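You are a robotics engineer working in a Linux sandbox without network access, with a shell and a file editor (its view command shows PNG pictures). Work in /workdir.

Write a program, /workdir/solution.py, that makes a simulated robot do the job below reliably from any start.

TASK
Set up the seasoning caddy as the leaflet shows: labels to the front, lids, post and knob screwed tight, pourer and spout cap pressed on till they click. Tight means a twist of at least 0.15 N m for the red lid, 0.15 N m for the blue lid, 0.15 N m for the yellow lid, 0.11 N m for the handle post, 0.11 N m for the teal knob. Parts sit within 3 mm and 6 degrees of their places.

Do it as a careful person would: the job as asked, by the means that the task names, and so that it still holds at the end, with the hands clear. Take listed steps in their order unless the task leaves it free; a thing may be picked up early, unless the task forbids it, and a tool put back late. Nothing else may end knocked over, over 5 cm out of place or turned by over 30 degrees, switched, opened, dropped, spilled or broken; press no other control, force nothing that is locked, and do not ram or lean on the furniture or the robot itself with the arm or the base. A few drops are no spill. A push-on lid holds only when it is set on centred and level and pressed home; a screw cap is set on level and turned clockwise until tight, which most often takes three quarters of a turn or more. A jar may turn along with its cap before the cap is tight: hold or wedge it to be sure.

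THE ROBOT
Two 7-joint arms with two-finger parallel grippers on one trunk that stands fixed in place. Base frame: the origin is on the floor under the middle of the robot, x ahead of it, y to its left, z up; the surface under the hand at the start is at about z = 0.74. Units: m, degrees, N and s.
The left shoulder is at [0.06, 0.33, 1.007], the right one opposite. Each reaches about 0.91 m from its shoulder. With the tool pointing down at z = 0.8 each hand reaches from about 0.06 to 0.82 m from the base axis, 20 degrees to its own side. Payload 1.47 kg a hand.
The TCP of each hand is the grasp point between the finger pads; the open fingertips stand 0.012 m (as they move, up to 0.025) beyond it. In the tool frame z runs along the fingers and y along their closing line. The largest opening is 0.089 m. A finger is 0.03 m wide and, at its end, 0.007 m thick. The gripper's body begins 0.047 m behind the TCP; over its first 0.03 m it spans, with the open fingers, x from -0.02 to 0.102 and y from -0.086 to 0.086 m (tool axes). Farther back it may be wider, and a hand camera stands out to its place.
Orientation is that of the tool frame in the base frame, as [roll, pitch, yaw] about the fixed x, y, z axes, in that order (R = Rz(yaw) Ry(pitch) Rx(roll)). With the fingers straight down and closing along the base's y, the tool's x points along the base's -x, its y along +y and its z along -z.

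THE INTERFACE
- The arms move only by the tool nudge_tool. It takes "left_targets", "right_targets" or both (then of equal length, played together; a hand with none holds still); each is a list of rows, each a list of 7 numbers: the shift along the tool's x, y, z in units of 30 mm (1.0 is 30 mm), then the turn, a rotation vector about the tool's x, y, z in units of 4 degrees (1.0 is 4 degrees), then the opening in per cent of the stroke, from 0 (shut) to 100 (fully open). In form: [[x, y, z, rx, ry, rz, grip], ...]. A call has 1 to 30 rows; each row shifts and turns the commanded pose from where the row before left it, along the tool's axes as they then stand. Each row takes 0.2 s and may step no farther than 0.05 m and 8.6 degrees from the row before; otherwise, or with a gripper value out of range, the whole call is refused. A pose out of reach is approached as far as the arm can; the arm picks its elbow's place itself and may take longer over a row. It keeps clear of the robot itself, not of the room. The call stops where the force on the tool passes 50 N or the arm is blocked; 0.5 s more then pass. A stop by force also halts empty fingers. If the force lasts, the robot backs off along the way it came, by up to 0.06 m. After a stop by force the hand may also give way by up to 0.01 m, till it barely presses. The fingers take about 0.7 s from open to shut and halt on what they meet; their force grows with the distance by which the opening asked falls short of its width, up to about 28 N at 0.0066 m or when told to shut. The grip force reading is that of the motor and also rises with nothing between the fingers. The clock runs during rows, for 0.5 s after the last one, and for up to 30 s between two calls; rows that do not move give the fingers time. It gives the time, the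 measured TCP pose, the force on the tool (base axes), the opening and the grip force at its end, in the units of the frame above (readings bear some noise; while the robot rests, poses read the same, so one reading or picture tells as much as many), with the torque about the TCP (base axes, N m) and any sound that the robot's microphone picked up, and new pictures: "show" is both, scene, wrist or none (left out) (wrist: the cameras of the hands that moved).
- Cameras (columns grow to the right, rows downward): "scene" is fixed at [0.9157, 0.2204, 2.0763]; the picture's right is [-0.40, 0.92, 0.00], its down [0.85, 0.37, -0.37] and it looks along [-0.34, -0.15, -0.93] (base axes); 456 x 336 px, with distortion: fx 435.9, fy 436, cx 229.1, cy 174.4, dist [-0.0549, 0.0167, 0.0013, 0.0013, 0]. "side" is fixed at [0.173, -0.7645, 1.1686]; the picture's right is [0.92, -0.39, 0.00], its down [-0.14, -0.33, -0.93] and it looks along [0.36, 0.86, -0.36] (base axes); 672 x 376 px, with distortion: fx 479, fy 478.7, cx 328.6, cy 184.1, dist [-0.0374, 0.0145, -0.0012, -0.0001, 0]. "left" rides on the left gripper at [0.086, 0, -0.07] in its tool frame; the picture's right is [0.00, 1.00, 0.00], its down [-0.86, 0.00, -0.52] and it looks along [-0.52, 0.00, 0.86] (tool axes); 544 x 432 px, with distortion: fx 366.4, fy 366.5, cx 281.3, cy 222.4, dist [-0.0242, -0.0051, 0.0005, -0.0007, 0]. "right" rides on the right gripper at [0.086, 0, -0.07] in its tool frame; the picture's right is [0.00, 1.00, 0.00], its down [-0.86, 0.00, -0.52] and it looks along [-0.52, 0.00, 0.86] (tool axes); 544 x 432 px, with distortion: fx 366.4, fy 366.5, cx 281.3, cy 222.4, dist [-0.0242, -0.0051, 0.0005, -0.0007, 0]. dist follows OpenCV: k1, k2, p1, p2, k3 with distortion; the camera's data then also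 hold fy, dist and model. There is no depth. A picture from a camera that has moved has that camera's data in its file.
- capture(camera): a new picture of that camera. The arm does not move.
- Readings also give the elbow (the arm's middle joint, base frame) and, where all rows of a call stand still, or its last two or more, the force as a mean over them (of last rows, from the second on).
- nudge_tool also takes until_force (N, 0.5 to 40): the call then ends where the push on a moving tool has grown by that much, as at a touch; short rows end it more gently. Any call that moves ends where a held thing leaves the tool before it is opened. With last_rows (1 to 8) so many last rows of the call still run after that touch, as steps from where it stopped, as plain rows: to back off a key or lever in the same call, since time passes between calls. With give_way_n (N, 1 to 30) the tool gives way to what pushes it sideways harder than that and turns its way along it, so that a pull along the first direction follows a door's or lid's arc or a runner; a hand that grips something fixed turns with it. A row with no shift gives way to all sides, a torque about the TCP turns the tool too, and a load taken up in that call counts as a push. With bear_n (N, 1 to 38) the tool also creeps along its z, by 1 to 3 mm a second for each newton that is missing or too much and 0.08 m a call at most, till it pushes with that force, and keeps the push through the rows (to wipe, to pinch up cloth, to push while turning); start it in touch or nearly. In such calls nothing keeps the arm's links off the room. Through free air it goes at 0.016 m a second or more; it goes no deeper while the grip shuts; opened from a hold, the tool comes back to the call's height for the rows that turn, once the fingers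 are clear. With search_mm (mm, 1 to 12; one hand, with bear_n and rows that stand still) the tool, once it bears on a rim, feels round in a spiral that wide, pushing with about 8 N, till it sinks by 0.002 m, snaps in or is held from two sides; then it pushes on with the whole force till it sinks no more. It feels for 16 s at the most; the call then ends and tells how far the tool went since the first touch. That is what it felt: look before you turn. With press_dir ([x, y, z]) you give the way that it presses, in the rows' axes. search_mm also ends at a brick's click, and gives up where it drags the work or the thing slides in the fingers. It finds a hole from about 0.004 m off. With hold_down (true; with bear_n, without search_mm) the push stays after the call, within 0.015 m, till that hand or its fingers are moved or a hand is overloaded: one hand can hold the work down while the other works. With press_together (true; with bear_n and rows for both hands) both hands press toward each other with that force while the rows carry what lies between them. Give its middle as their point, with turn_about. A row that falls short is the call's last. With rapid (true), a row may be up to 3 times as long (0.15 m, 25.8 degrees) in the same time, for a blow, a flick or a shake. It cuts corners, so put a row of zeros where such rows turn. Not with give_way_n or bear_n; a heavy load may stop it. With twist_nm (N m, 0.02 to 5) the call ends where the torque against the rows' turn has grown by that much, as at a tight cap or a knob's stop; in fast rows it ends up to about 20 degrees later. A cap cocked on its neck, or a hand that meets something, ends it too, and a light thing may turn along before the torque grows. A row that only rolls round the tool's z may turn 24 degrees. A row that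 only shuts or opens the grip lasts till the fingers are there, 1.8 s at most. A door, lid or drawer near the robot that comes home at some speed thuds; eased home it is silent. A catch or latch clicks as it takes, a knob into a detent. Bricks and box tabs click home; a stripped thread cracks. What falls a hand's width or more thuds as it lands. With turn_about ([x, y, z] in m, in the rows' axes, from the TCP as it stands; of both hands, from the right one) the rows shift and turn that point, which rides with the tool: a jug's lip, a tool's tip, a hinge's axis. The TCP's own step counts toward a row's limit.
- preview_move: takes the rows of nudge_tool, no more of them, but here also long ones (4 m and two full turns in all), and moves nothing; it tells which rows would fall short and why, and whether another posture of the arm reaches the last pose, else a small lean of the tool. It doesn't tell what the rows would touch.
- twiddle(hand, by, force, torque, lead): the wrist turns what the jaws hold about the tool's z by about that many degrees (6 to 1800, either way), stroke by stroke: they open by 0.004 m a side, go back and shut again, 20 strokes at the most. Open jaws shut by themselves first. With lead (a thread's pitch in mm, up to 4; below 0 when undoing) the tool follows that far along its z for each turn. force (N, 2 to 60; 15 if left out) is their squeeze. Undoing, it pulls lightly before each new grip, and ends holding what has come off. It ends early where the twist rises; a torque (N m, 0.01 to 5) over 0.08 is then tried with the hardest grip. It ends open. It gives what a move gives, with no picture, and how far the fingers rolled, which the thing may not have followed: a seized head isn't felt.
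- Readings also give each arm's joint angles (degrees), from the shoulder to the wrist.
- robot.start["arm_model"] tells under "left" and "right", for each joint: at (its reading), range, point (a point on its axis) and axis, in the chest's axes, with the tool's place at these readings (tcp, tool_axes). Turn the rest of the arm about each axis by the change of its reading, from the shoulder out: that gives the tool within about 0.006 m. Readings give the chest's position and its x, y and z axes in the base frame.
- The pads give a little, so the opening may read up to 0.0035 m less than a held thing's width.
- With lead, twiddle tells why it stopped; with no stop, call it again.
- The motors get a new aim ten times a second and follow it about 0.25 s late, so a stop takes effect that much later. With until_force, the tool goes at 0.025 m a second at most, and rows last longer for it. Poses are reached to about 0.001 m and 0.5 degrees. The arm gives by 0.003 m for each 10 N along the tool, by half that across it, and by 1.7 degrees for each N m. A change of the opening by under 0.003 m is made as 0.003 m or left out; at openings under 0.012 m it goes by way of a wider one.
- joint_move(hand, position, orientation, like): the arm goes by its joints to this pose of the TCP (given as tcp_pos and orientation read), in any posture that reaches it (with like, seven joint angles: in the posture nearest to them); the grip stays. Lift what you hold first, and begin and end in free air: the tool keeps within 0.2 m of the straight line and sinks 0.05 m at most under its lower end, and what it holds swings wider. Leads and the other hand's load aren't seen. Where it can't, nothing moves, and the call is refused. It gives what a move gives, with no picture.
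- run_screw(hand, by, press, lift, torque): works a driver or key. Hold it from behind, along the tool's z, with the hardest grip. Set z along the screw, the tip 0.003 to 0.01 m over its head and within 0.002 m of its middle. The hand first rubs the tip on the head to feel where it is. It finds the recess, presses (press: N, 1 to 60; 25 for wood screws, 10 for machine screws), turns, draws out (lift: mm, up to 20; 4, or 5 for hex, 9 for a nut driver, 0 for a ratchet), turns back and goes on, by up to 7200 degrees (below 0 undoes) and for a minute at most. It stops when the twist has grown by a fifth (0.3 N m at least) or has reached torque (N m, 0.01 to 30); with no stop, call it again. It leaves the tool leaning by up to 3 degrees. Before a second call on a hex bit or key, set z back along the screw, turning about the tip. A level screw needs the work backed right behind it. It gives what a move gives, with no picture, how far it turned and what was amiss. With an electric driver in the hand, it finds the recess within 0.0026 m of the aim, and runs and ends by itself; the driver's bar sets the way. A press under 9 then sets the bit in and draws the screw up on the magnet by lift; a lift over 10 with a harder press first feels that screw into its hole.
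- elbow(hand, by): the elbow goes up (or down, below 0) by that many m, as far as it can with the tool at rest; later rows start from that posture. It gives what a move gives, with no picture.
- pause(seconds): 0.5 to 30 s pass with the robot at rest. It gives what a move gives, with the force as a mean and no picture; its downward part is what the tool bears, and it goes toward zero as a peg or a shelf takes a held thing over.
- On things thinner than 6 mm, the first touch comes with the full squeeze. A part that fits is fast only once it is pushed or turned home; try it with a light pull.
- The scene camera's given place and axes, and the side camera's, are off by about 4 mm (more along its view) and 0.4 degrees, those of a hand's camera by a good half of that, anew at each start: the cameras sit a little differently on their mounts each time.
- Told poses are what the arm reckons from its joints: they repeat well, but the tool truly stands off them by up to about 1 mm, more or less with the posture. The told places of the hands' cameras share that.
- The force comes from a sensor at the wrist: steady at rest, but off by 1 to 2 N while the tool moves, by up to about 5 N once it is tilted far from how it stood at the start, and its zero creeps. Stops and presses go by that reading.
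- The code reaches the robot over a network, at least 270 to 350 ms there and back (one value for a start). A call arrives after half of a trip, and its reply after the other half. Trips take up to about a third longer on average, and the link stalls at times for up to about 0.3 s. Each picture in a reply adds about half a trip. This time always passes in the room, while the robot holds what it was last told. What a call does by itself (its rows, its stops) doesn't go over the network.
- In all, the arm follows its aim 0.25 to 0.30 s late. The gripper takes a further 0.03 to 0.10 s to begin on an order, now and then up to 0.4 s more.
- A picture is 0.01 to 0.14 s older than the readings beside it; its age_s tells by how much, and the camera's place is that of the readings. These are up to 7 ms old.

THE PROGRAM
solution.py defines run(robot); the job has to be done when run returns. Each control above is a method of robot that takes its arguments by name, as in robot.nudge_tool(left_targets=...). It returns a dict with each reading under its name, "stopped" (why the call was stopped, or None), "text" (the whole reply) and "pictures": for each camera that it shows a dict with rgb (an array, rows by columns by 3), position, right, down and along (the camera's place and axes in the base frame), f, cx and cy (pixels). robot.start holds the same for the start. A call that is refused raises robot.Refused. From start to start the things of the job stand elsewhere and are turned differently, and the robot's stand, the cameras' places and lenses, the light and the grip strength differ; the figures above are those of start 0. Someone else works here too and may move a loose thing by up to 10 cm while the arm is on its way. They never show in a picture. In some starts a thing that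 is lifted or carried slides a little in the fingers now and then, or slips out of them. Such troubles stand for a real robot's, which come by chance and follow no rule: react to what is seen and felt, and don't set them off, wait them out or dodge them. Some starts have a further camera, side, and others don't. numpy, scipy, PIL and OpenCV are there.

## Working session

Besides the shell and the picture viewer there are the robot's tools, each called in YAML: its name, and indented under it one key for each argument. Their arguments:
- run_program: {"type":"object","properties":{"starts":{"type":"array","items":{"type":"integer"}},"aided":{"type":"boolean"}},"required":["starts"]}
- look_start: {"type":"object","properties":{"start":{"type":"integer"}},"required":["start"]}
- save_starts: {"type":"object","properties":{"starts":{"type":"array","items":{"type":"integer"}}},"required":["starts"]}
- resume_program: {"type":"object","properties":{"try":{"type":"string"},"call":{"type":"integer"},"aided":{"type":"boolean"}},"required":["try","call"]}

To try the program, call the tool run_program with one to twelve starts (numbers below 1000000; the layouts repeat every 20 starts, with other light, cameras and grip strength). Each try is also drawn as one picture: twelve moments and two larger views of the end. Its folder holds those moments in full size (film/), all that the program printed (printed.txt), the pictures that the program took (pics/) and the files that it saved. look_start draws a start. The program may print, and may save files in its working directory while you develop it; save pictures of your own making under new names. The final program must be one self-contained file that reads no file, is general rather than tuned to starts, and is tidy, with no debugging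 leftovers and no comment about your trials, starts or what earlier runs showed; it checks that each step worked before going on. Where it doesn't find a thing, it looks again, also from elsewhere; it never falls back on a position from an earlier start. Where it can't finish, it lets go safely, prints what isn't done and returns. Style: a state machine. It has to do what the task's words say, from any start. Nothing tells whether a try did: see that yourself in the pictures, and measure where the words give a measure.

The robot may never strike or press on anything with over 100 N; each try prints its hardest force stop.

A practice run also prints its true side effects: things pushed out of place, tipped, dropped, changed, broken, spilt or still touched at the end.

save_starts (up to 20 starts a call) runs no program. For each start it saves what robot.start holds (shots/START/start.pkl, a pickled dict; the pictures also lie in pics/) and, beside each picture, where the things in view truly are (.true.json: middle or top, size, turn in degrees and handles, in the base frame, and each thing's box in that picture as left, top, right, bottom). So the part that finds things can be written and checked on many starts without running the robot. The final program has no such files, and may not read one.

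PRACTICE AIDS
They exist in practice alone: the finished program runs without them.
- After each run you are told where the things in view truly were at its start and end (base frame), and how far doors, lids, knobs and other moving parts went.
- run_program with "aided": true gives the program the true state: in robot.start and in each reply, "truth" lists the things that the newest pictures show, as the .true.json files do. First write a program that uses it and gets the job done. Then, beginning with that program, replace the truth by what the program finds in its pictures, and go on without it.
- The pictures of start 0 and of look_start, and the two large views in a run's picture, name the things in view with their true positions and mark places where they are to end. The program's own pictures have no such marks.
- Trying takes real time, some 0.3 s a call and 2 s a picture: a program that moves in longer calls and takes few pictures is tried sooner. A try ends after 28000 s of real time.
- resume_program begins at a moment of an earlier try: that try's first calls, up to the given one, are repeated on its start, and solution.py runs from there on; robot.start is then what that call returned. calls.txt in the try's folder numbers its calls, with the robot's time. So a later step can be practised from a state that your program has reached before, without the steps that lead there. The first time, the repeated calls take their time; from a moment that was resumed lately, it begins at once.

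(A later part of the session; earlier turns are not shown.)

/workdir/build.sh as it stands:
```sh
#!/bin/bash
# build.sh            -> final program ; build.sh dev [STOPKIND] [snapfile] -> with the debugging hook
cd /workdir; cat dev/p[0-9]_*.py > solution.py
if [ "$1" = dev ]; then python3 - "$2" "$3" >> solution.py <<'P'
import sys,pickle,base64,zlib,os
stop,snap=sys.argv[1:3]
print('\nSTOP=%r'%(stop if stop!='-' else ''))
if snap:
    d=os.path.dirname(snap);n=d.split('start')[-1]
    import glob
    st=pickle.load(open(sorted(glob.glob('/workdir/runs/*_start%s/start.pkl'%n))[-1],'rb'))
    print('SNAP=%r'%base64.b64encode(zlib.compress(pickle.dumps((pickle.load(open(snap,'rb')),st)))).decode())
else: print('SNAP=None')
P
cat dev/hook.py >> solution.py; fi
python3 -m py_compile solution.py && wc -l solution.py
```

```bash
cd /workdir && cat dev/p3_kinds.py dev/p4_vision.py
```

```text
TABLE = 0.74
POCKETS = {"garlic": (-125, "red"), "salt": (-55, "blue"), "pepper": (55, "yellow"), "cruet": (125, "green")}
# Redness and blueness against the table, and the range of brightness against it, all on a log scale.
COLOURS = {"table": (0.0, 0.0, -0.2, 0.15), "red": (0.85, 0.08, -1.4, -0.2), "blue": (-0.28, 0.48, -1.35, -0.2),
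           "yellow": (0.16, -0.75, -1.15, 0.05), "green": (-0.45, -0.25, -1.35, -0.3),
           "teal": (-0.75, 0.12, -1.3, 0.05), "wood": (0.19, -0.29, -1.1, 0.0), "black": (-0.02, 0.11, -3.0, -0.8),
           "white": (-0.045, 0.11, -0.4, 0.5), "glass": (-0.08, 0.09, -0.4, 0.35), "tan": (0.06, -0.08, -0.75, 0.0),
           "garlic": (0.065, -0.125, -0.7, 0.2), "salt": (-0.04, 0.1, -0.5, 0.45),
           "pepper": (-0.02, 0.04, -1.1, -0.3), "sauce": (0.09, 0.02, -1.2, -0.45)}
# What each shaker's contents look like through its mouth, on the same scales.
CONTENTS = {"garlic": (0.04, -0.06, -0.39), "salt": (-0.06, 0.13, -0.18), "pepper": (-0.04, 0.08, -0.65)}


def shaker(contents):
    return Shape(Prism(0, 67, 22.8, 3, colour=contents, edges="bst"), Prism(67, 85.5, 17.9, edges="st"),
                 Prism(85.5, 85.5, 18.7, colour="glass"), Prism(85.2, 85.2, 14.9, edges="t"),
                 Prism(85.6, 85.6, 11, colour=contents))


def lid(colour):
    return Shape(Prism(0, 22.5, 21.9, colour=colour, edges="bst"))


SHAPES = {
    "caddy": Shape(Prism(0, 29.4, (159.8, 54.8), 2, colour="wood", edges="t"), Prism(30, 44, 4, at=(0, 20)),
                   Prism(30, 57.4, 11, at=(0, -34), edges="t"),
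                   *(mark for x, colour in POCKETS.values() for mark in (
                       Prism(29.2, 29.2, 24, 0, (x, 0), edges="t"), Prism(30, 30, (25, 11), 0, (x, -41), colour, "t"),
                       Prism(30, 30, (22, 6.4), 0, (x, -41), edges="t")))),
    "garlic": shaker("garlic"), "salt": shaker("salt"), "pepper": shaker("pepper"),
    "cruet": Shape(Prism(0, 79, 22.7, 3, colour="sauce", edges="bs"), Prism(79, 94, 15, colour="sauce"),
                   Prism(94, 111.5, 12, colour="tan", edges="st"), Prism(111.7, 111.7, 8.9, edges="t")),
    "post": Shape(Prism(0, 129.8, 12.45, colour="wood", edges="bst"), Prism(130, 142, 4, edges="s")),
    "spoon": Shape(Prism(0, 87, 4.5, colour="teal", edges="s"),
                   Prism(-1, 5.7, 13.6, at=(0, 100), colour="teal", edges="t", facing_front=True)),
    "knob": Shape(Prism(0, 16, 12.9, colour="teal", edges="bs"), Prism(16.5, 30, 20.4, colour="teal", edges="bs"),
                  Prism(30, 34, 17.8, colour="teal", edges="t")),
    "pourer": Shape(Prism(0, 16.5, 15.9, colour="green", edges="bst"), Prism(16.5, 38, 4, edges="s")),
    "red lid": lid("red"), "blue lid": lid("blue"), "yellow lid": lid("yellow"),
    "sifter": Shape(Prism(0, 7.5, 14), Prism(7.5, 16.3, 17.1, colour="white", edges="bst")),
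    "cap": Shape(Prism(0, 18, 8.8, colour="black", edges="bst"), Prism(18, 22, 6.4, colour="black", edges="t")),
}
# The turn about its own axis after which a thing's shape is the same again; the others are round.
PERIODS = {"caddy": 360, "spoon": 360, **dict.fromkeys(POCKETS, 90)}


def resting(kind, lean=0.0):
    """A kind's pose on the table, upright or leaning over by that many degrees."""
    shape, R = SHAPES[kind], turn([1, 0, 0], lean)
    in_block = 0.005 * (kind == "spoon" and lean == 0)
    return pose([*-(R @ shape.middle)[:2], TABLE + in_block - (shape.wire @ R[2]).min()], R)


class Thing:
    def __init__(self, kind, T):
        self.kind, self.shape, self.pose = kind, SHAPES[kind], T
        self.base, self.inspected = None, False
        # For each side of a bottle: how clearly a label's bars showed on it, and how squarely it was seen.
        self.bars, self.sights = np.zeros(4), np.zeros(4)
        # Its label's hue, and the weighted sum of the tints seen in its mouth, followed by the sum of the weights.
        self.label_hue, self.mouth = np.zeros(2), np.array([0, 0, 0, 1e-9])

    @property
    def middle(self):
        return outward(self.pose, self.shape.middle)

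    @property
    def lies(self):
        return 45 < tilt_of(self.pose) < 135

    def flipped(self):
        """Its pose with its two ends changed over."""
        return self.pose @ pose(self.shape.high[2] * UP, turn([1, 0, 0], 180.0))

    def overlaps(self, other):
        return self.shape.gap(self.pose, other.shape, other.pose, 0.005) < -0.003 or np.linalg.norm(
            self.middle - other.middle) < 0.015


TINT = np.array([[1, -1, 0], [0, -1, 1], [1 / 3, 1 / 3, 1 / 3]], np.float32)
CAMERA_PLACE = np.array([0.086, 0, -0.07])
# Straight pieces of a wide open finger's outline as the camera sees it, in mm along the tool's axes.
FINGER_OUTLINE = np.array([[(12.0, 44.4, 11.15), (-8.0, 44.4, 11.15)], [(-13.9, 44.4, 7.0), (-13.9, 44.4, -9.0)],
                           [(15.0, 48.0, 11.75), (15.0, 51.5, 11.75)], [(15.0, 52.45, 11.0), (15.0, 52.45, -1.0)],
                           [(15.0, 53.4, -7.0), (15.0, 53.4, -16.0)]])


def sample(image, uv):
    """The picture's values at any array of pixel places."""
    flat = np.resize(uv.reshape(-1, 2).astype(np.float32), (uv.size // 1024 + 1, 512, 2))
    values = cv2.remap(image, flat, None, cv2.INTER_LINEAR, borderMode=cv2.BORDER_REPLICATE)
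    return values.reshape(-1, *image.shape[2:])[:uv.size // 2].reshape(*uv.shape[:-1], *image.shape[2:])


def table_in(image, hue, widths):
    """The table's hue in a picture, sought from a guess, with a coarse map of tints and of where it shows."""
    small = cv2.resize(np.log(image + 8) @ TINT.T, None, fx=0.125, fy=0.125, interpolation=cv2.INTER_AREA)
    rough = np.abs(small[..., 2] - cv2.medianBlur(small[..., 2], 5))
    for width in widths:
        weight = np.exp(-np.sum((small[..., :2] - hue) ** 2, axis=2) / (2 * width ** 2) - (rough / 0.04) ** 2)
        weight = np.float32(weight * (small[..., 2] > 3.9) + 1e-9)
        hue = np.average(small[..., :2].reshape(-1, 2), axis=0, weights=weight.ravel())
    return hue, small, weight


def tints(image, hue):
    """Redness, blueness and brightness of each pixel against the table round it, on a log scale."""
    _, small, weight = table_in(image, hue, (0.03,))
    table = np.r_[hue, np.average(small[..., 2], weights=weight)]
    for blur, amount in ((10, [0.02, 0.02, 1e-3]), (3, [0.3, 0.3, 0.02])):
        table = (cv2.GaussianBlur(weight[..., None] * small, (0, 0), blur) + amount * table) / (
            cv2.GaussianBlur(weight, (0, 0), blur)[..., None] + amount)
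    return np.log(image + 8) @ TINT.T - cv2.resize(np.float32(table), image.shape[1::-1])


def likeness(tint, colour):
    """How well tints fit a colour, from 0 to 1; cameras differ in how strong they make it."""
    hue, (darkest, brightest) = np.array(COLOURS[colour][:2], np.float32), COLOURS[colour][2:]
    strength = np.clip(tint[..., :2] @ hue / (hue @ hue + 1e-9), 0.55, 1.4)
    spread = 0.03 + 0.12 * np.linalg.norm(hue)
    off = np.maximum(np.maximum(darkest - tint[..., 2], tint[..., 2] - brightest), 0) / 0.15
    like = np.exp(-0.5 * (np.sum((tint[..., :2] - strength[..., None] * hue) ** 2, axis=-1) / spread ** 2 + off ** 2))
    return like if colour == "table" else like * (1 - likeness(tint, "table"))


def twisted(T, twist):
    """A pose shifted, and turned about its own origin, along the base's axes."""
    return pose(T[:3, 3] + twist[:3], Rotation.from_rotvec(twist[3:]).as_matrix() @ T[:3, :3])


def aimed(eye, target, yaw):
    """A tool pose, turned as near to `yaw` as it can be, whose camera sees a target from this place."""
    R = pointing_down(yaw)
    ray, wanted = R @ unit([-0.42, 0, 1]), unit(target - eye)
    axis = unit(np.cross(ray, wanted))
    R = turn(axis, angle_about(axis, ray, wanted)) @ R
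    return pose(eye - R @ CAMERA_PLACE, R)


def told_mount(picture, tool):
    axes = Rotation.from_matrix(np.array([picture["right"], picture["down"], picture["along"]]).T)
    return np.linalg.solve(tool, pose(picture["position"], axes.as_matrix()))


class Camera:
    """What is known of a hand's camera: its mount on the tool, and the hue that it gives the table."""

    def __init__(self, picture, tool):
        self.mount, self.hue = told_mount(picture, tool), np.array([0.07, -0.16])

    def calibrate(self, views):
        """Takes both from views over the table with the fingers wide open, and gives these views anew."""
        told = np.array([told_mount(view.picture, view.tool) for view in views])
        self.mount = pose(told[:, :3, 3].mean(axis=0), Rotation.from_matrix(told[:, :3, :3]).mean().as_matrix())
        self.hue = np.median([table_in(view.image, self.hue, (0.08, 0.05, 0.03, 0.03))[0] for view in views], axis=0)
        view = View(views[0].picture, pose(), views[0].opening, self)
        view.image = np.mean([view.image for view in views], axis=0)
        ends = np.vstack([FINGER_OUTLINE, FINGER_OUTLINE * [1, -1, 1]]) / 1000
        points = np.linspace(ends[:, 0], ends[:, 1], 10).reshape(-1, 3)
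        tangents = np.tile(unit(ends[:, 1] - ends[:, 0]), (10, 1))
        free = np.diag([0.008, 0.006, 0.008, 0.004, 0.004, 0.004])
        seen_at, support = fit(lambda T: [Outline(view, T, points, tangents)], pose(), free)
        if support > 0.5:
            self.mount = np.linalg.solve(seen_at, self.mount)
        return [View(view.picture, view.tool, view.opening, self) for view in views]


class View:
    """A picture of a hand's camera, with the tool's pose and the fingers' opening."""

    def __init__(self, picture, tool, opening, camera):
        self.picture, self.tool, self.opening = picture, tool, opening
        self.frame = tool @ camera.mount
        self.eye = self.frame[:3, 3]
        self.focus = np.array([picture["f"], picture.get("fy", picture["f"])])
        self.centre = np.array([picture["cx"], picture["cy"]])
        self.lens = picture.get("dist", np.zeros(5))
        self.image = cv2.GaussianBlur(picture["rgb"].astype(np.float32), (0, 0), 0.7)
        self.size = np.array(self.image.shape[1::-1])
        self.tint = tints(self.image, camera.hue)
        self.likeness = functools.lru_cache(maxsize=2)(functools.partial(likeness, self.tint))
        self.drawn = None, None

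    def project(self, points):
        local = inward(self.frame, points)
        x, y = np.moveaxis(np.clip(local[..., :2] / np.maximum(local[..., 2:], 1e-3), -1.5, 1.5), -1, 0)
        k1, k2, p1, p2, k3 = self.lens
        r = x * x + y * y
        scale = 1 + r * (k1 + r * (k2 + r * k3)) + 2 * p1 * y + 2 * p2 * x
        return np.stack([x * scale + p2 * r, y * scale + p1 * r], -1) * self.focus + self.centre

    def frames(self, uv, border=3):
        return ((uv > border) & (uv < self.size - 1 - border)).all(axis=-1)

    def depths(self, things):
        """For each pixel, the distance beyond which the fingers or one of these things hide everything."""
        state = [thing.pose.tobytes() for thing in things]
        if self.drawn[0] == state:
            return self.drawn[1]
        depth = np.full(self.size[::-1], np.inf, np.float32)
        self.drawn = state, depth
        parts = [(np.linalg.norm(wire - self.eye, axis=1).max(), wire)
                 for shape, T in [(gripper(self.opening), self.tool)] + [(t.shape, t.pose) for t in things]
                 for wire in (outward(T, prism.wire) for prism in shape.in_sight)]
        for far, wire in sorted(parts, key=lambda part: -part[0]):
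            hull = cv2.convexHull(np.rint(self.project(wire)).astype(np.int32))
            cv2.fillConvexPoly(depth, hull, float(far))
            cv2.polylines(depth, [hull], True, float(far), 7)
        return depth

    def pixels(self, points):
        """Each point's row and column, and whether it is in the picture."""
        uv = self.project(points)
        column, row = np.moveaxis(np.clip(np.rint(uv), 0, self.size - 1).astype(int), -1, 0)
        return (row, column), self.frames(uv)

    def plainly_shows(self, points, things):
        """Each point's pixel, and whether the point lies before the fingers and all of these things."""
        at, inside = self.pixels(points)
        return at, inside & (self.depths(things)[at] > np.linalg.norm(points - self.eye, axis=-1))

    def shows(self, points, shape, T, others):
        """Which of a placed shape's points are in the picture and hidden by nothing."""
        seen = self.frames(self.project(points))
        way = outward(T, shape.middle) - self.eye
        for other, at, grown in [(shape, T, -0.0004), (gripper(self.opening), self.tool, 0.002)] + [
                (thing.shape, thing.pose, 0.002) for thing in others]:
            middle = outward(at, other.middle) - self.eye
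            aside = middle - way * np.clip(middle @ way / (way @ way), 0, 1)
            if not seen.any() or np.linalg.norm(aside) > shape.radius + other.radius:
                continue
            eye, local = inward(at, self.eye), inward(at, points)
            for prism in other.in_sight:
                seen &= ~prism.hides(eye, local, grown)
        return seen


class Outline:
    """Edges that a body at T should show in a view, and how they move in it with the body."""

    def __init__(self, view, T, points, tangents):
        self.view, self.points = view, outward(T, points)
        self.uv = view.project(self.points)
        slopes = (view.project(self.points[:, None] + 1e-4 * np.eye(3)) - self.uv[:, None]) / 1e-4
        along = np.einsum("ni,nij->nj", tangents @ T[:3, :3].T, slopes)
        self.normals = unit(along[:, ::-1] * [1, -1])
        self.push = np.einsum("nij,nj->ni", slopes, self.normals)
        self.motion = np.c_[self.push, np.cross(self.points - T[:3, 3], self.push)]
        self.length = np.minimum(np.linalg.norm(along, axis=1) * EDGE_SPACING / 2.5, 1)

    def contrast(self, reach):
        """The steps in colour across each edge, every half pixel to `reach` pixels either side."""
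        offsets = np.arange(-2 * reach - 1, 2 * reach + 2) / 2
        line = sample(self.view.image, self.uv[:, None] + offsets[:, None] * self.normals[:, None])
        middle = line[:, 2 * reach - 3:2 * reach + 6].mean(axis=(1, 2))
        return np.linalg.norm(line[:, 2:] - line[:, :-2], axis=2) / (middle[:, None] + 25)

    def offsets(self, reach):
        """How many pixels away the nearest clear edge lies, and how clear it is, from 0 to 1."""
        step = self.contrast(reach + 1)
        before, here, after = step[:, :-2], step[:, 1:-1], step[:, 2:]
        places = np.arange(-2 * reach - 1, 2 * reach + 2) / 2 + 0.25 * (after - before) / np.maximum(
            2 * here - before - after, 1e-6)
        clear = np.where((here >= before) & (here > after), here ** 2 / (here ** 2 + FAINT ** 2), 0)
        best = np.argmax(clear * np.sqrt(here) / (1 + (places / reach) ** 2), axis=1)[:, None]
        return np.clip(np.take_along_axis(places, best, 1)[:, 0], -9, 9), np.take_along_axis(clear, best, 1)[:, 0]

    def measure(self, reach=2):
        """The offsets, and the weight that each deserves."""
        offsets, clear = self.offsets(reach)
        return offsets, self.length * clear / (1 + (offsets / (0.45 * reach)) ** 2) ** 2


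def outlines(shape, T, views, others):
    found = []
    for view in views:
        if view.frames(view.project(outward(T, shape.middle)), -1500 * shape.radius):
            eye = inward(T, view.eye)
            points, tangents = (np.vstack(a) for a in zip(*(p.edge_points(eye) for p in shape.prisms if p.edges)))
            seen = view.shows(outward(T, points), shape, T, others)
            if seen.any():
                found.append(Outline(view, T, points[seen], tangents[seen]))
    return found


def fit(outlines_at, T, free):
    """Moves a body till its edges lie on those seen. `free` holds the twists by which it may be off at most.

    Gives the pose and the share of its edges that the pictures bear out."""
    found = outlines_at(T)
    if not found:
        return T, 0.0
    motion = np.vstack([o.motion for o in found]) @ free.T
    spans = np.abs(motion).max(axis=0)
    reach = int(min(spans.sum(), 60)) + 3
    step = np.vstack([np.sqrt(np.minimum(o.contrast(reach), 0.4)) * o.length[:, None] for o in found])
    pitch = max(1.0, (np.prod(2 * spans[spans > 3] + 1) / 6000) ** (1 / max(np.sum(spans > 3), 1)))
    grid = np.stack(np.meshgrid(*(np.linspace(-1, 1, 2 * math.ceil(s / pitch) + 1) if s > 3 else 0.0
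                                  for s in spans)), -1)
    grid, some = grid.reshape(-1, len(free)), np.arange(0, len(step), 1 + len(step) // 500)
    columns = np.clip(np.rint(2 * (grid @ motion[some].T + reach)), 0, 4 * reach).astype(int)
    amount = grid[np.argmax(step[some, columns].sum(axis=1) * (1 - 0.02 * dot(grid, grid)))]
    for reach in (4, 3, 2, 2):
        found = outlines_at(twisted(T, amount @ free))
        if not found:
            return T, 0.0
        motion = np.vstack([o.motion for o in found]) @ free.T
        offsets, weights = (np.concatenate(a) for a in zip(*(o.measure(reach) for o in found)))
        amount = amount + np.linalg.solve((motion.T * weights) @ motion + np.eye(len(free)),
                                          (motion.T * weights) @ offsets - amount)
    return twisted(T, amount @ free), weights.sum() / max(sum(o.length.sum() for o in found), 12)


def on_table(shift, degrees=0.0):
    """The twists of a thing that stays on the table."""
    return np.diag([shift, shift, 0, 0, 0, math.radians(degrees)])[[0, 1, 5] if degrees else [0, 1]]


def agreement(shape, T, views, others):
    """How well the pictures show a placed shape's colours, from 0 to 1, and how many times over they show it."""
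    shares, shown = [], []
    for prism, points, normals in shape.paint:
        points, total, like = outward(T, points), 0.0, 0.0
        for view in views:
            facing = dot(normals @ T[:3, :3].T, unit(view.eye - points))
            weight = facing * (facing > 0.2) * view.shows(points, shape, T, others)
            like += weight @ likeness(sample(view.tint, view.project(points)), prism.colour)
            total += weight.sum()
        if total > 1:
            shares.append(like / total)
        shown.append(total / len(points))
    return np.mean(shares) if shares else 0.0, np.mean(shown)


def colour_layers(shape, rest):
    """Level cuts through a resting shape: colour, height, points inside and points just outside."""
    layers = []
    for prism, points, normals in shape.paint:
        wire, top = outward(rest, prism.wire), outward(rest, points[normals @ rest[2, :3] > 0.6])
        hull = cv2.convexHull(wire[:, :2].astype(np.float32))[:, 0]
        rim = np.linspace(hull, np.roll(hull, 1, axis=0), 4).reshape(-1, 2)
        centre = (hull.min(axis=0) + hull.max(axis=0)) / 2
        around = rim + 0.007 * unit(rim - centre)
        if len(top) > 2:
            layers.append((prism.colour, top[:, 2].mean(), top[:, :2], around))
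        for z in np.arange(wire[:, 2].min() + 0.015, wire[:, 2].max() - 0.025, 0.04):
            layers.append((prism.colour, z, centre + 0.7 * (rim - centre), around))
    return layers


def likely_places(kind, rest, views, others, low, high, count):
    """The poses on the table between two corners at which a kind's colours show best from above."""
    cell, shape = 0.003, SHAPES[kind]
    rest = pose([*-outward(rest, shape.middle)[:2], 0]) @ rest
    margin = math.ceil(shape.radius / cell) + 4
    xs, ys = (np.arange(a - margin * cell, b + margin * cell, cell) for a, b in zip(low, high))
    layers, maps = colour_layers(shape, rest), []
    for colour, z, _, _ in layers:
        grid = np.stack(np.broadcast_arrays(xs[:, None], ys, z), -1)
        maps.append(colour_map(colour, grid, views, others))
    period = PERIODS.get(kind, 1) if rest[2, 2] > 0.5 else 360
    yaws, scores = np.arange(0.0, period, np.clip(0.6 / shape.radius, 3, 15)), []
    for yaw in yaws:
        score = 0.0
        for like, (_, _, inside, around) in zip(maps, layers):
            kernel = np.zeros((2 * margin + 1,) * 2, np.float32)
            for points, weight in ((inside, 1.0), (around, -0.8)):
                cells = np.rint(points @ turn(UP, yaw)[:2, :2].T / cell).astype(int) + margin
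                np.add.at(kernel, tuple(cells.T), weight / len(points))
            score = score + cv2.filter2D(like, -1, kernel)
        scores.append(score[margin:-margin, margin:-margin] / len(layers))
    best, places = np.max(scores, axis=0), []
    while len(places) < count and best.max() > 0.08:
        i, j = np.unravel_index(best.argmax(), best.shape)
        yaw = yaws[np.argmax([score[i, j] for score in scores])]
        places.append((best[i, j], standing([xs[i + margin], ys[j + margin], 0], yaw) @ rest))
        best[max(i - 7, 0):i + 8, max(j - 7, 0):j + 8] = 0
    return places


def colour_map(colour, points, views, others):
    """How much each point shows a colour, over the views that have it in plain sight."""
    like, seen = 0.0, 0.5
    for view in views:
        at, free = view.plainly_shows(points, others)
        like, seen = like + free * view.likeness(colour)[at], seen + free
    return np.float32(like / seen)
```

```bash
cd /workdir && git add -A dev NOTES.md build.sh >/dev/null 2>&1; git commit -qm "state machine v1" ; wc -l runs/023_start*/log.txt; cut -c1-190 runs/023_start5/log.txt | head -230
```

```text
   218 runs/023_start0/log.txt
   453 runs/023_start12/log.txt
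   274 runs/023_start4/log.txt
   481 runs/023_start5/log.txt
  1426 total
   0      0 survey  
  21     40     joint_move {}  ['miss 10'] z 1.0685 op 0.0887 F [-0. -0.  0.] Mz 0.01
  55     94 choose  
  55     94 inspect pepper 
  55     94 plan pepper 
  55     94 approach pepper left tilt 0 yaw 70 q [19. 48.  4. 62. -3. 70. 93.]
  59    123     refit caddy 0.77 shown 0.43 moved [-0.8  0.6] err [ 0.5  1.6 -0.3] tilt 0.0/0.0 dyaw -0.3
  59    123     refit pepper 0.63 shown 0.67 moved [-1.   0.6] err [-0.   1.3 -0.3] tilt 0.0/0.0 dyaw -0.3
  61    127     refit caddy 0.73 shown 0.18 moved [-0.2 -0.2] err [ 0.3  1.4 -0.3] tilt 0.0/0.0 dyaw -0.3
  61    127     refit pepper 0.40 shown 0.59 moved [-0.5 -0.7] err [-0.6  0.6 -0.3] tilt 0.0/0.0 dyaw 1.1
  61    127     refit pepper 0.40 shown 0.59 moved [-0. -0.] err [-0.6  0.6 -0.2] tilt 0.0/0.0 dyaw 1.0
  62    129     MISS [ 0.4 -1.6  0. ]
  63    130     MISS [ 0.4  1.1 -0.4]
  65    136     nudge_tool {'until_force': 4.0}  [] z 0.8046 op 0.0639 F [-0.  0.  0.] Mz 0.01
  65    136 grasp pepper left
  68    141     hold off 1.0 x -0.7 z 65.4 err [ 0.  -1.  -0.7] tilt 0.2/0.0 dyaw 0.0
  68    141 carry pepper left
  71    151 seat pepper left tilt 0 yaw 180 q [  21.   27.    5.   97.   -3.   56. -153.]
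  72    152     hold off 0.4 x -1.1 z 65.3 err [ 1.1  0.3 -0.7] tilt 0.4/0.0 dyaw -0.1
  72    152     refit caddy 0.60 shown 0.50 moved [-0.9 -1.2] err [-0.5  0.2 -0.3] tilt 0.0/0.0 dyaw -0.2
  74    158     nudge_tool {'until_force': 5} stopped in row 20 (left hand): the force on the tool changed by as muc [] z 0.8149 op 0.0459 F [ 1.  0. -2.] Mz 0.03
  76    162 check pepper left
  77    163     refit caddy 0.61 shown 0.57 moved [-0.4 -0.2] err [-0.9  0.1 -0.3] tilt 0.0/0.0 dyaw -0.3
  77    163     check pepper 0.50 [-0.3  0.6 -0.8] err [-0.5 -0.4 -1.1] tilt 0.0/0.0 dyaw -0.3
  77    163 PRINT Done: pepper on the caddy.
  77    163 choose  left
  77    163 inspect salt left
  77    163 plan salt left
  77    163 approach salt left tilt 0 yaw 109 q [-13.  19.   2. 109.  -1.  53.  99.]
  81    174     refit salt 0.59 shown 0.67 moved [-1.9 -0.2] err [ 0.   0.2 -0.3] tilt 0.0/0.0 dyaw -0.7
  83    178     refit salt 0.49 shown 0.59 moved [0.  0.2] err [ 0.1  0.4 -0.3] tilt 0.0/0.0 dyaw -0.2
  83    178     refit salt 0.49 shown 0.59 moved [0. 0.] err [ 0.1  0.4 -0.3] tilt 0.0/0.0 dyaw 0.0
  85    184     nudge_tool {'until_force': 4.0}  [] z 0.8037 op 0.0643 F [-0.  0.  0.] Mz 0.00
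  85    184 grasp salt left
  88    190     hold off 1.1 x -1.0 z 64.5 err [ 0.3 -0.9 -0.2] tilt 0.2/0.0 dyaw 0.0
  88    190 carry salt left
  91    196 seat salt left tilt 0 yaw -0 q [ 14.  20.   1. 108.  -0.  51.  15.]
  92    197     hold off 1.0 x -1.4 z 63.6 err [-0.3  0.   0.9] tilt 0.3/0.0 dyaw 0.6
  92    197     refit caddy 0.70 shown 0.20 moved [2.3 0.1] err [ 1.3  0.1 -0.3] tilt 0.0/0.0 dyaw -0.2
  94    202     nudge_tool {'until_force': 5} stopped in row 11 (left hand): the force on the tool changed by as muc [] z 0.8309 op 0.0459 F [-2.  0. -1.] Mz 0.05
  95    203     nudge_tool {'bear_n': 7}  [] z 0.8307 op 0.0459 F [-5.  0.  6.] Mz 0.12
  96    206     nudge_tool {'bear_n': 10, 'search_mm': 6} stopped in row 3 (left hand): it sank and bears again, or is held from [] z 0.8147 op 0.0459 F [-0.  0. -0.] Mz 0.00
  98    210 check salt left
  99    211     refit caddy 0.72 shown 0.25 moved [-0.2  0.1] err [ 1.1  0.2 -0.3] tilt 0.0/0.0 dyaw -0.4
  99    211     check salt 0.61 [-0.7 -0.1 -1.3] err [-0.2  0.1 -1.6] tilt 0.0/0.0 dyaw 0.6
  99    211 PRINT Done: salt on the caddy.
  99    211 choose  left
  99    211 inspect garlic left
  99    211 plan garlic left
  99    211 approach garlic left tilt 0 yaw 14 q [-15.  -3.  -4. 136.  -0.  46.  -5.]
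 103    219     refit garlic 0.65 shown 0.67 moved [ 1.6 -0.5] err [ 0.9  0.3 -0.3] tilt 0.0/0.0 dyaw 0.5
 105    223     refit garlic 0.54 shown 0.59 moved [-0.2 -0.1] err [ 0.7  0.2 -0.3] tilt 0.0/0.0 dyaw -0.1
 105    223     refit garlic 0.55 shown 0.59 moved [ 0. -0.] err [ 0.7  0.1 -0.3] tilt 0.0/0.0 dyaw -0.2
 107    229     nudge_tool {'until_force': 4.0}  [] z 0.8040 op 0.0643 F [-0.  0.  0.] Mz 0.00
 107    229 grasp garlic left
 110    235     hold off 1.4 x -1.7 z 64.7 err [-0.4  0.4 -0.7] tilt 0.2/0.0 dyaw -0.3
 110    235 carry garlic left
 113    241 seat garlic left tilt 0 yaw -90 q [  2.  19.   6. 111.  -2.  51. -81.]
 114    242     hold off 0.5 x -1.8 z 64.4 err [-0.1  0.4 -0.6] tilt 0.6/0.0 dyaw -0.2
 114    242     refit caddy 0.74 shown 0.23 moved [-0.8 -0.8] err [ 0.3 -0.6 -0.3] tilt 0.0/0.0 dyaw -0.4
 114    242     refit sifter 0.67 shown 0.57 moved [-0.1 -3.5] err [ 0.7 -2.   0.1] tilt 0.0/0.0 dyaw -0.0
 116    249     nudge_tool {'until_force': 5} stopped in row 20 (left hand): the force on the tool changed by as muc [] z 0.8146 op 0.0459 F [ 0.  2. -2.] Mz 0.04
 118    252 check garlic left
 119    253     refit caddy 0.70 shown 0.23 moved [-0.1 -0.4] err [ 0.2 -0.9 -0.3] tilt 0.0/0.0 dyaw -0.4
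 119    253     check garlic 0.64 [-0.8  0.3 -1.5] err [ 0.4 -0.7 -1.8] tilt 0.0/0.0 dyaw 0.6
 119    253 PRINT Done: garlic on the caddy.
 119    253 choose  left
 119    253 inspect cruet left
 119    253 plan cruet left
 119    253 approach cruet left tilt 0 yaw 74 q [  1. -21.   0. 149.   0.  52.  75.]
 123    262     refit caddy 0.80 shown 0.47 moved [-0.1  2.4] err [ 0.1  1.5 -0.3] tilt 0.0/0.0 dyaw -0.5
 123    262     refit sifter 0.64 shown 0.63 moved [-1.3  3.3] err [-0.6  1.3  0.1] tilt 0.0/0.0 dyaw -0.0
 125    266     refit caddy 0.78 shown 0.24 moved [ 0.1 -0.3] err [ 0.2  1.2 -0.3] tilt 0.0/0.0 dyaw -0.4
 125    266     refit cruet 0.33 shown 0.14 moved [-2.  -0.6] err [ 0.3  1.5 -0.3] tilt 0.0/0.0 dyaw -5.3
 125    266     refit cruet 0.33 shown 0.14 moved [-0. -0.] err [ 0.2  1.4 -0.3] tilt 0.0/0.0 dyaw -5.2
 127    273     nudge_tool {'until_force': 4.0}  [] z 0.8121 op 0.0643 F [-0.  0.  0.] Mz 0.00
 127    273 grasp cruet left
 129    278     MISS [-1.4  0.4 -0.1]
 131    280     hold off 8.3 x -5.8 z 77.1 err [ 0.1 -0.5 -4.7] tilt 3.2/0.0 dyaw -4.2
 131    280 carry cruet left
 134    288 seat cruet left tilt 4 yaw -90 q [ 26.  31.   5.  90.   0.  57. -60.]
 135    289     hold off 0.3 x -5.5 z 77.1 err [ 0.5 -0.  -4.9] tilt 0.1/3.0 dyaw -3.5
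 135    289     refit caddy 0.63 shown 0.15 moved [ 0.1 -2.1] err [ 0.3 -0.9 -0.3] tilt 0.0/0.0 dyaw -0.3
 135    289     refit red lid 0.78 shown 0.24 moved [ 0.6 -3. ] err [ 0.9 -1.  -0.8] tilt 0.0/0.0 dyaw 0.0
 135    289     refit blue lid 0.73 shown 0.22 moved [ 0.6 -3.4] err [ 1.3 -1.3 -0.8] tilt 0.0/0.0 dyaw 0.0
 137    295     nudge_tool {'until_force': 5} stopped in row 14 (left hand): the force on the tool changed by as muc [] z 0.8413 op 0.0459 F [-0.  0. -1.] Mz 0.01
 138    296     nudge_tool {'bear_n': 7}  [] z 0.8413 op 0.0459 F [-2.  2.  4.] Mz -0.02
 139    297     hold off 17.2 x -1.0 z 62.8 err [ 0.2  1.6 10. ] tilt 5.9/5.0 dyaw -0.0
 139    297 PRINT Trouble in 'seat': the cruet doesn't go into the caddy
 139    297 recover cruet left
 141    301     MISS [-0.4 -0.6 -3.6]
 142    302 choose cruet left
 142    302 carry cruet left
 145    307 seat cruet left tilt 2 yaw -90 q [ 33.  35.  -1.  85.  -2.  61. -57.]
 146    308     hold off 12.6 x -2.7 z 75.1 err [-0.1  1.8 -2.2] tilt 0.4/1.0 dyaw -0.4
 146    308     refit caddy 0.58 shown 0.15 moved [ 0.3 -0.1] err [ 0.7 -1.  -0.3] tilt 0.0/0.0 dyaw -0.6
 146    308 carry cruet left
 149    313 seat cruet left tilt 2 yaw -91 q [ 32.  34.   0.  85.  -2.  62. -57.]
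 150    314     hold off 0.6 x -3.0 z 75.6 err [ 0.   2.3 -3.1] tilt 0.1/0.0 dyaw 0.2
 150    314     refit caddy 0.60 shown 0.15 moved [-0.2  0. ] err [ 0.4 -1.  -0.3] tilt 0.0/0.0 dyaw -0.3
 152    319     nudge_tool {'until_force': 5} stopped in row 14 (left hand): the force on the tool changed by as muc [] z 0.8392 op 0.0459 F [ 0.  2. -2.] Mz -0.03
 153    321     nudge_tool {'bear_n': 7}  [] z 0.8330 op 0.0459 F [ 0.  2. -3.] Mz -0.06
 154    322     hold off 7.3 x -0.6 z 68.9 err [-0.2 -0.1  3.7] tilt 0.1/1.0 dyaw -0.5
 154    322 PRINT Trouble in 'seat': the cruet doesn't go into the caddy
 154    322 recover cruet left
 156    326 choose cruet left
 156    326 carry cruet left
 159    330 seat cruet left tilt 2 yaw -90 q [ 33.  35.  -1.  85.  -2.  61. -57.]
 160    331     hold off 1.0 x -0.2 z 69.7 err [ 0.4 -0.7  2.6] tilt 0.1/1.0 dyaw -0.4
 160    331     refit caddy 0.60 shown 0.14 moved [0.1 0. ] err [ 0.6 -1.  -0.3] tilt 0.0/0.0 dyaw -0.4
 162    338     nudge_tool {'until_force': 5} stopped in row 19 (left hand): the force on the tool changed by as muc [] z 0.8229 op 0.0459 F [ 0.  0. -2.] Mz 0.01
 163    339     nudge_tool {'bear_n': 7}  [] z 0.8228 op 0.0459 F [-4.  3.  6.] Mz -0.01
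 164    340     hold off 0.3 x -0.5 z 69.8 err [ 0.2 -0.1  2.8] tilt 0.5/0.0 dyaw -0.4
 166    344     MISS [-0.3  0.3 -5.1]
 167    346 check cruet left
 168    347     refit caddy 0.67 shown 0.42 moved [ 0.1 -0.4] err [ 0.7 -1.4 -0.3] tilt 0.0/0.0 dyaw -0.4
 168    347     check cruet 0.49 [ 0.4  0.1 -0.8] err [ 0.  -1.3 -1.1] tilt 0.0/0.0 dyaw -0.4
 168    347 PRINT Done: cruet on the caddy.
 168    347 choose  left
 168    347 inspect sifter left
 168    347 plan sifter left
 168    347 approach sifter left tilt 0 yaw -150 q [   6.    8.   -0.  137.    0.   35. -144.]
 172    355     refit sifter 0.71 shown 0.65 moved [-1.3 -3. ] err [-1.8 -1.5  0.1] tilt 0.0/0.0 dyaw -0.0
 172    355     refit sifter 0.79 shown 0.51 moved [-1.1 -3.4] err [-2.7 -2.2  0.1] tilt 0.0/0.0 dyaw 0.0
 174    360     refit sifter 0.62 shown 0.58 moved [0.9 0.4] err [-0.9 -1.   0.1] tilt 0.0/0.0 dyaw -0.0
 174    360     refit sifter 0.62 shown 0.58 moved [ 0. -0.] err [-0.9 -1.   0.1] tilt 0.0/0.0 dyaw -0.0
 176    364     nudge_tool {'until_force': 4.0}  [] z 0.7744 op 0.0524 F [-0.  0.  0.] Mz 0.01
 176    364 grasp sifter left
 179    369     hold off 7.0 x -5.3 z 38.8 err [ 3.7  1.6 -4.1] tilt 0.6/0.0 dyaw -0.0
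 179    369 carry sifter left
 182    376 seat sifter left tilt 0 yaw -150 q [   5.   14.    3.  110.   -1.   56. -141.]
 183    377     hold off 0.1 x -5.3 z 38.9 err [ 3.7  2.3 -4.6] tilt 0.2/1.0 dyaw -0.0
 183    377     refit garlic 0.60 shown 0.45 moved [-0.6 -0.5] err [-0.3 -1.3 -0.3] tilt 0.0/0.0 dyaw 0.8
 185    382     nudge_tool {'until_force': 5} stopped in row 13 (left hand): the force on the tool changed by as muc [] z 0.8707 op 0.0354 F [ 0.  0. -0.] Mz 0.01
 186    383     nudge_tool {'bear_n': 7}  [] z 0.8706 op 0.0354 F [-1.  1.  7.] Mz 0.00
 187    384     hold off 6.1 x -0.7 z 35.7 err [-0.2 -0.5 -1. ] tilt 1.3/2.0 dyaw -0.0
 187    384 PRINT Trouble in 'seat': the sifter doesn't go into the garlic
 187    384 recover sifter left
 189    388     MISS [-1.  -0.5 -5.1]
 190    390 choose sifter left
 190    390 carry sifter left
 193    394 seat sifter left tilt 1 yaw -150 q [   1.   16.    7.  108.   -2.   57. -141.]
 194    396     hold off 0.1 x -0.6 z 35.7 err [-0.  -0.7 -0.9] tilt 0.3/4.0 dyaw -0.0
 194    396     refit garlic 0.60 shown 0.39 moved [ 0.1 -0.1] err [-0.3 -0.3 -0.3] tilt 0.0/0.0 dyaw -0.2
 196    401     nudge_tool {'until_force': 5} stopped in row 14 (left hand): the force on the tool changed by as muc [] z 0.8637 op 0.0354 F [-0.  0. -0.] Mz 0.01
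 198    404 check sifter left
 199    405     refit garlic 0.51 shown 0.04 moved [0.4 0.2] err [ 0.2 -0.1 -0.3] tilt 0.0/0.0 dyaw -0.4
 199    405     check sifter 0.76 [-1.7 -1.3  1.8] err [-2.6 -1.3  1.9] tilt 0.0/0.0 dyaw -0.0
 199    405 PRINT Done: sifter on the garlic.
 199    405 choose  left
 199    405 inspect sifter left
 199    405 plan sifter left
 199    405 approach sifter right tilt 10 yaw 120 q [  18.   51.    3.   67.    9.   64. -104.]
 207    425     refit sifter 0.71 shown 0.65 moved [-1.2  1.6] err [-1.3 -0.2  0.1] tilt 0.0/0.0 dyaw -0.0
 208    429     MISS [ 0.7  1.3 -0.3]
 210    431     refit sifter 0.61 shown 0.63 moved [0.2 1.1] err [-1.1  0.9  0.1] tilt 0.0/0.0 dyaw -0.0
 210    431     refit sifter 0.61 shown 0.63 moved [ 0. -0.] err [-1.1  0.9  0.1] tilt 0.0/0.0 dyaw -0.0
 212    436     nudge_tool {'until_force': 4.0}  [] z 0.7728 op 0.0520 F [-0. -0. -1.] Mz -0.01
 212    436 grasp sifter right
 215    440     hold off 1.7 x -2.4 z 34.1 err [-0.9  0.7 -1. ] tilt 3.0/0.0 dyaw -0.0
 215    440 carry sifter right
 218    448 seat sifter right tilt 13 yaw 119 q [ 29.  42.   6.  68.  10.  69. -89.]
 219    449     hold off 0.3 x -2.5 z 34.4 err [-0.6  0.8 -1. ] tilt 0.1/3.0 dyaw -0.0
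 219    449     refit pepper 0.54 shown 0.31 moved [-0.6  0.6] err [-0.4  0.1 -0.3] tilt 0.0/0.0 dyaw -2.1
 221    454     nudge_tool {'until_force': 5}  [] z 0.8619 op 0.0354 F [-1. -1.  4.] Mz -0.02
 221    454     MISS [0.5 0.9 3.4]
 223    458     MISS [-0.2 -0.3 -3.6]
 224    459 check sifter right
 225    460     refit pepper 0.26 shown 0.02 moved [0. 0.] err [-0.4  0.1 -0.3] tilt 0.0/0.0 dyaw -2.1
 225    460     check sifter 0.53 [-0.   0.2 -0.1] err [-0.3  0.3  0.1] tilt 0.0/0.0 dyaw -0.0
 225    460 PRINT Done: sifter on the pepper.
 225    460 choose  right
 225    460 inspect sifter right
 225    460 plan sifter right
 225    460 approach sifter left tilt 0 yaw 90 q [-11.  39.   1.  89.  -1.  52.  81.]
 233    476     refit sifter 0.70 shown 0.65 moved [0.8 4.2] err [-1.3  2.   0.1] tilt 0.0/0.0 dyaw 0.0
 235    481     refit sifter 0.01 shown 0.59 moved [0. 0.] err [-89.3  -8.    0.1] tilt 0.0/0.0 dyaw 0.0
 235    481 recover sifter left
 236    483 choose sifter left
 236    483 search sifter left
 249    506 choose sifter left
 249    506 inspect sifter left
 249    506 plan sifter left
 249    506 approach sifter left tilt 0 yaw 120 q [-10.  63.   1.  46.  -1.  71. 111.]
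 253    513     refit sifter 0.67 shown 0.64 moved [-2.6  0.7] err [-1.5  0.3  0.1] tilt 0.0/0.0 dyaw 0.0
 255    518     refit sifter 0.51 shown 0.58 moved [0.9 0.1] err [-0.6  0.3  0.1] tilt 0.0/0.0 dyaw 0.0
 255    518     refit sifter 0.50 shown 0.58 moved [0.4 0.3] err [-0.2  0.6  0.1] tilt 0.0/0.0 dyaw 0.0
 257    523     nudge_tool {'until_force': 4.0}  [] z 0.7739 op 0.0524 F [ 0. -0. -0.] Mz 0.01
 257    523 grasp sifter left
 260    528     hold off 2.5 x -1.2 z 35.3 err [ 0.4  0.3 -1.6] tilt 3.4/0.0 dyaw -0.0
 260    528 carry sifter left
 263    534 seat sifter left tilt 3 yaw 119 q [ 13.  19.   4. 102.  -4.  61. 138.]
 264    535     hold off 0.3 x -1.0 z 35.1 err [-0.8 -0.3 -1.3] tilt 0.2/3.0 dyaw -0.0
 264    535     refit salt 0.52 shown 0.41 moved [ 0.5 -0.1] err [-0.8  0.3 -0.3] tilt 0.0/0.0 dyaw 0.7
 266    541     nudge_tool {'until_force': 5} stopped in row 14 (left hand): the force on the tool changed by as muc [] z 0.8633 op 0.0347 F [-0.  0.  0.] Mz 0.01
 268    544 check sifter left
 269    545     refit salt 0.47 shown 0.04 moved [-0.6  0.7] err [-1.4  1.  -0.3] tilt 0.0/0.0 dyaw 1.3
 269    545     check sifter 0.51 [0.5 0.2 0.9] err [-1.   1.2  1.1] tilt 0.0/0.0 dyaw 0.0
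 269    545 PRINT Done: sifter on the salt.
 269    545 choose  left
 269    545 inspect yellow lid left
 269    545 plan yellow lid left
 269    545 approach yellow lid left tilt 0 yaw 90 q [ 16.   2.   1. 144.  -0.  34. 108.]
 273    552     refit yellow lid 0.74 shown 0.49 moved [0.  0.7] err [-1.   1.4 -0.8] tilt 0.0/0.0 dyaw -0.0
 275    556     refit yellow lid 0.65 shown 0.45 moved [ 0.6 -0.2] err [-0.4  1.2 -0.8] tilt 0.0/0.0 dyaw -0.0
 275    556     refit yellow lid 0.65 shown 0.45 moved [-0.1 -0.1] err [-0.5  1.2 -0.8] tilt 0.0/0.0 dyaw -0.0
 277    562     nudge_tool {'until_force': 4.0}  [] z 0.7682 op 0.0615 F [ 0. -0. -0.] Mz 0.01
 277    562 grasp yellow lid left
 280    567     hold off 0.6 x 0.1 z 28.4 err [ 0.3 -0.  -0.3] tilt 0.0/0.0 dyaw 0.0
 280    567 carry yellow lid left
 283    573 seat yellow lid left tilt 0 yaw 88 q [ 22.  24.   3.  95.  -1.  60. 114.]
 284    574     hold off 0.2 x -0.0 z 28.6 err [ 0.4 -0.  -0.4] tilt 0.1/0.0 dyaw 0.0
 284    574     refit pepper 0.36 shown 0.04 moved [0.5 1.2] err [ 0.4  1.6 -0.3] tilt 0.0/0.0 dyaw 0.1
 286    580     nudge_tool {'until_force': 5} stopped in row 19 (left hand): the force on the tool changed by as muc [] z 0.8581 op 0.0435 F [-0. -1.  0.] Mz 0.01
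 286    580 screw yellow lid left
 287    620     twiddle {'by': 1080} the twist at the wrist rose to the torque asked for ['fingers rolled: 532.0'] z 0.8537 op 0.0649 F [-0. -0. -0.] Mz 0.01
 287    620 tighten yellow lid left
 293    630 check yellow lid left
 294    631     refit pepper 0.23 shown 0.03 moved [0. 0.] err [-0.6  2.6 -0.3] tilt 0.0/0.0 dyaw 3.1
 294    631     check yellow lid 0.58 [ 1.1 -2.6 -0.7] err [ 0.5  0.  -0.5] tilt 0.0/0.0 dyaw 0.0
 294    631 PRINT Done: yellow lid on the pepper.
 294    631 choose  left
 294    631 inspect blue lid left
 294    631 plan blue lid left
 294    631 approach blue lid left tilt 0 yaw -60 q [ 34.   4.  -1. 141.   0.  35. -27.]
 298    638     refit blue lid 0.54 shown 0.49 moved [ 0.9 -2.4] err [ 1.4 -1.3 -0.8] tilt 0.0/0.0 dyaw 0.0
 300    642     refit blue lid 0.54 shown 0.46 moved [-0.6  0.3] err [ 0.8 -1.  -0.8] tilt 0.0/0.0 dyaw 0.0
 300    642     refit blue lid 0.54 shown 0.46 moved [0. 0.] err [ 0.8 -1.  -0.8] tilt 0.0/0.0 dyaw 0.0
 302    647     nudge_tool {'until_force': 4.0}  [] z 0.7690 op 0.0619 F [ 0. -0. -0.] Mz 0.01
 302    647 grasp blue lid leftbash: git: command not found
```

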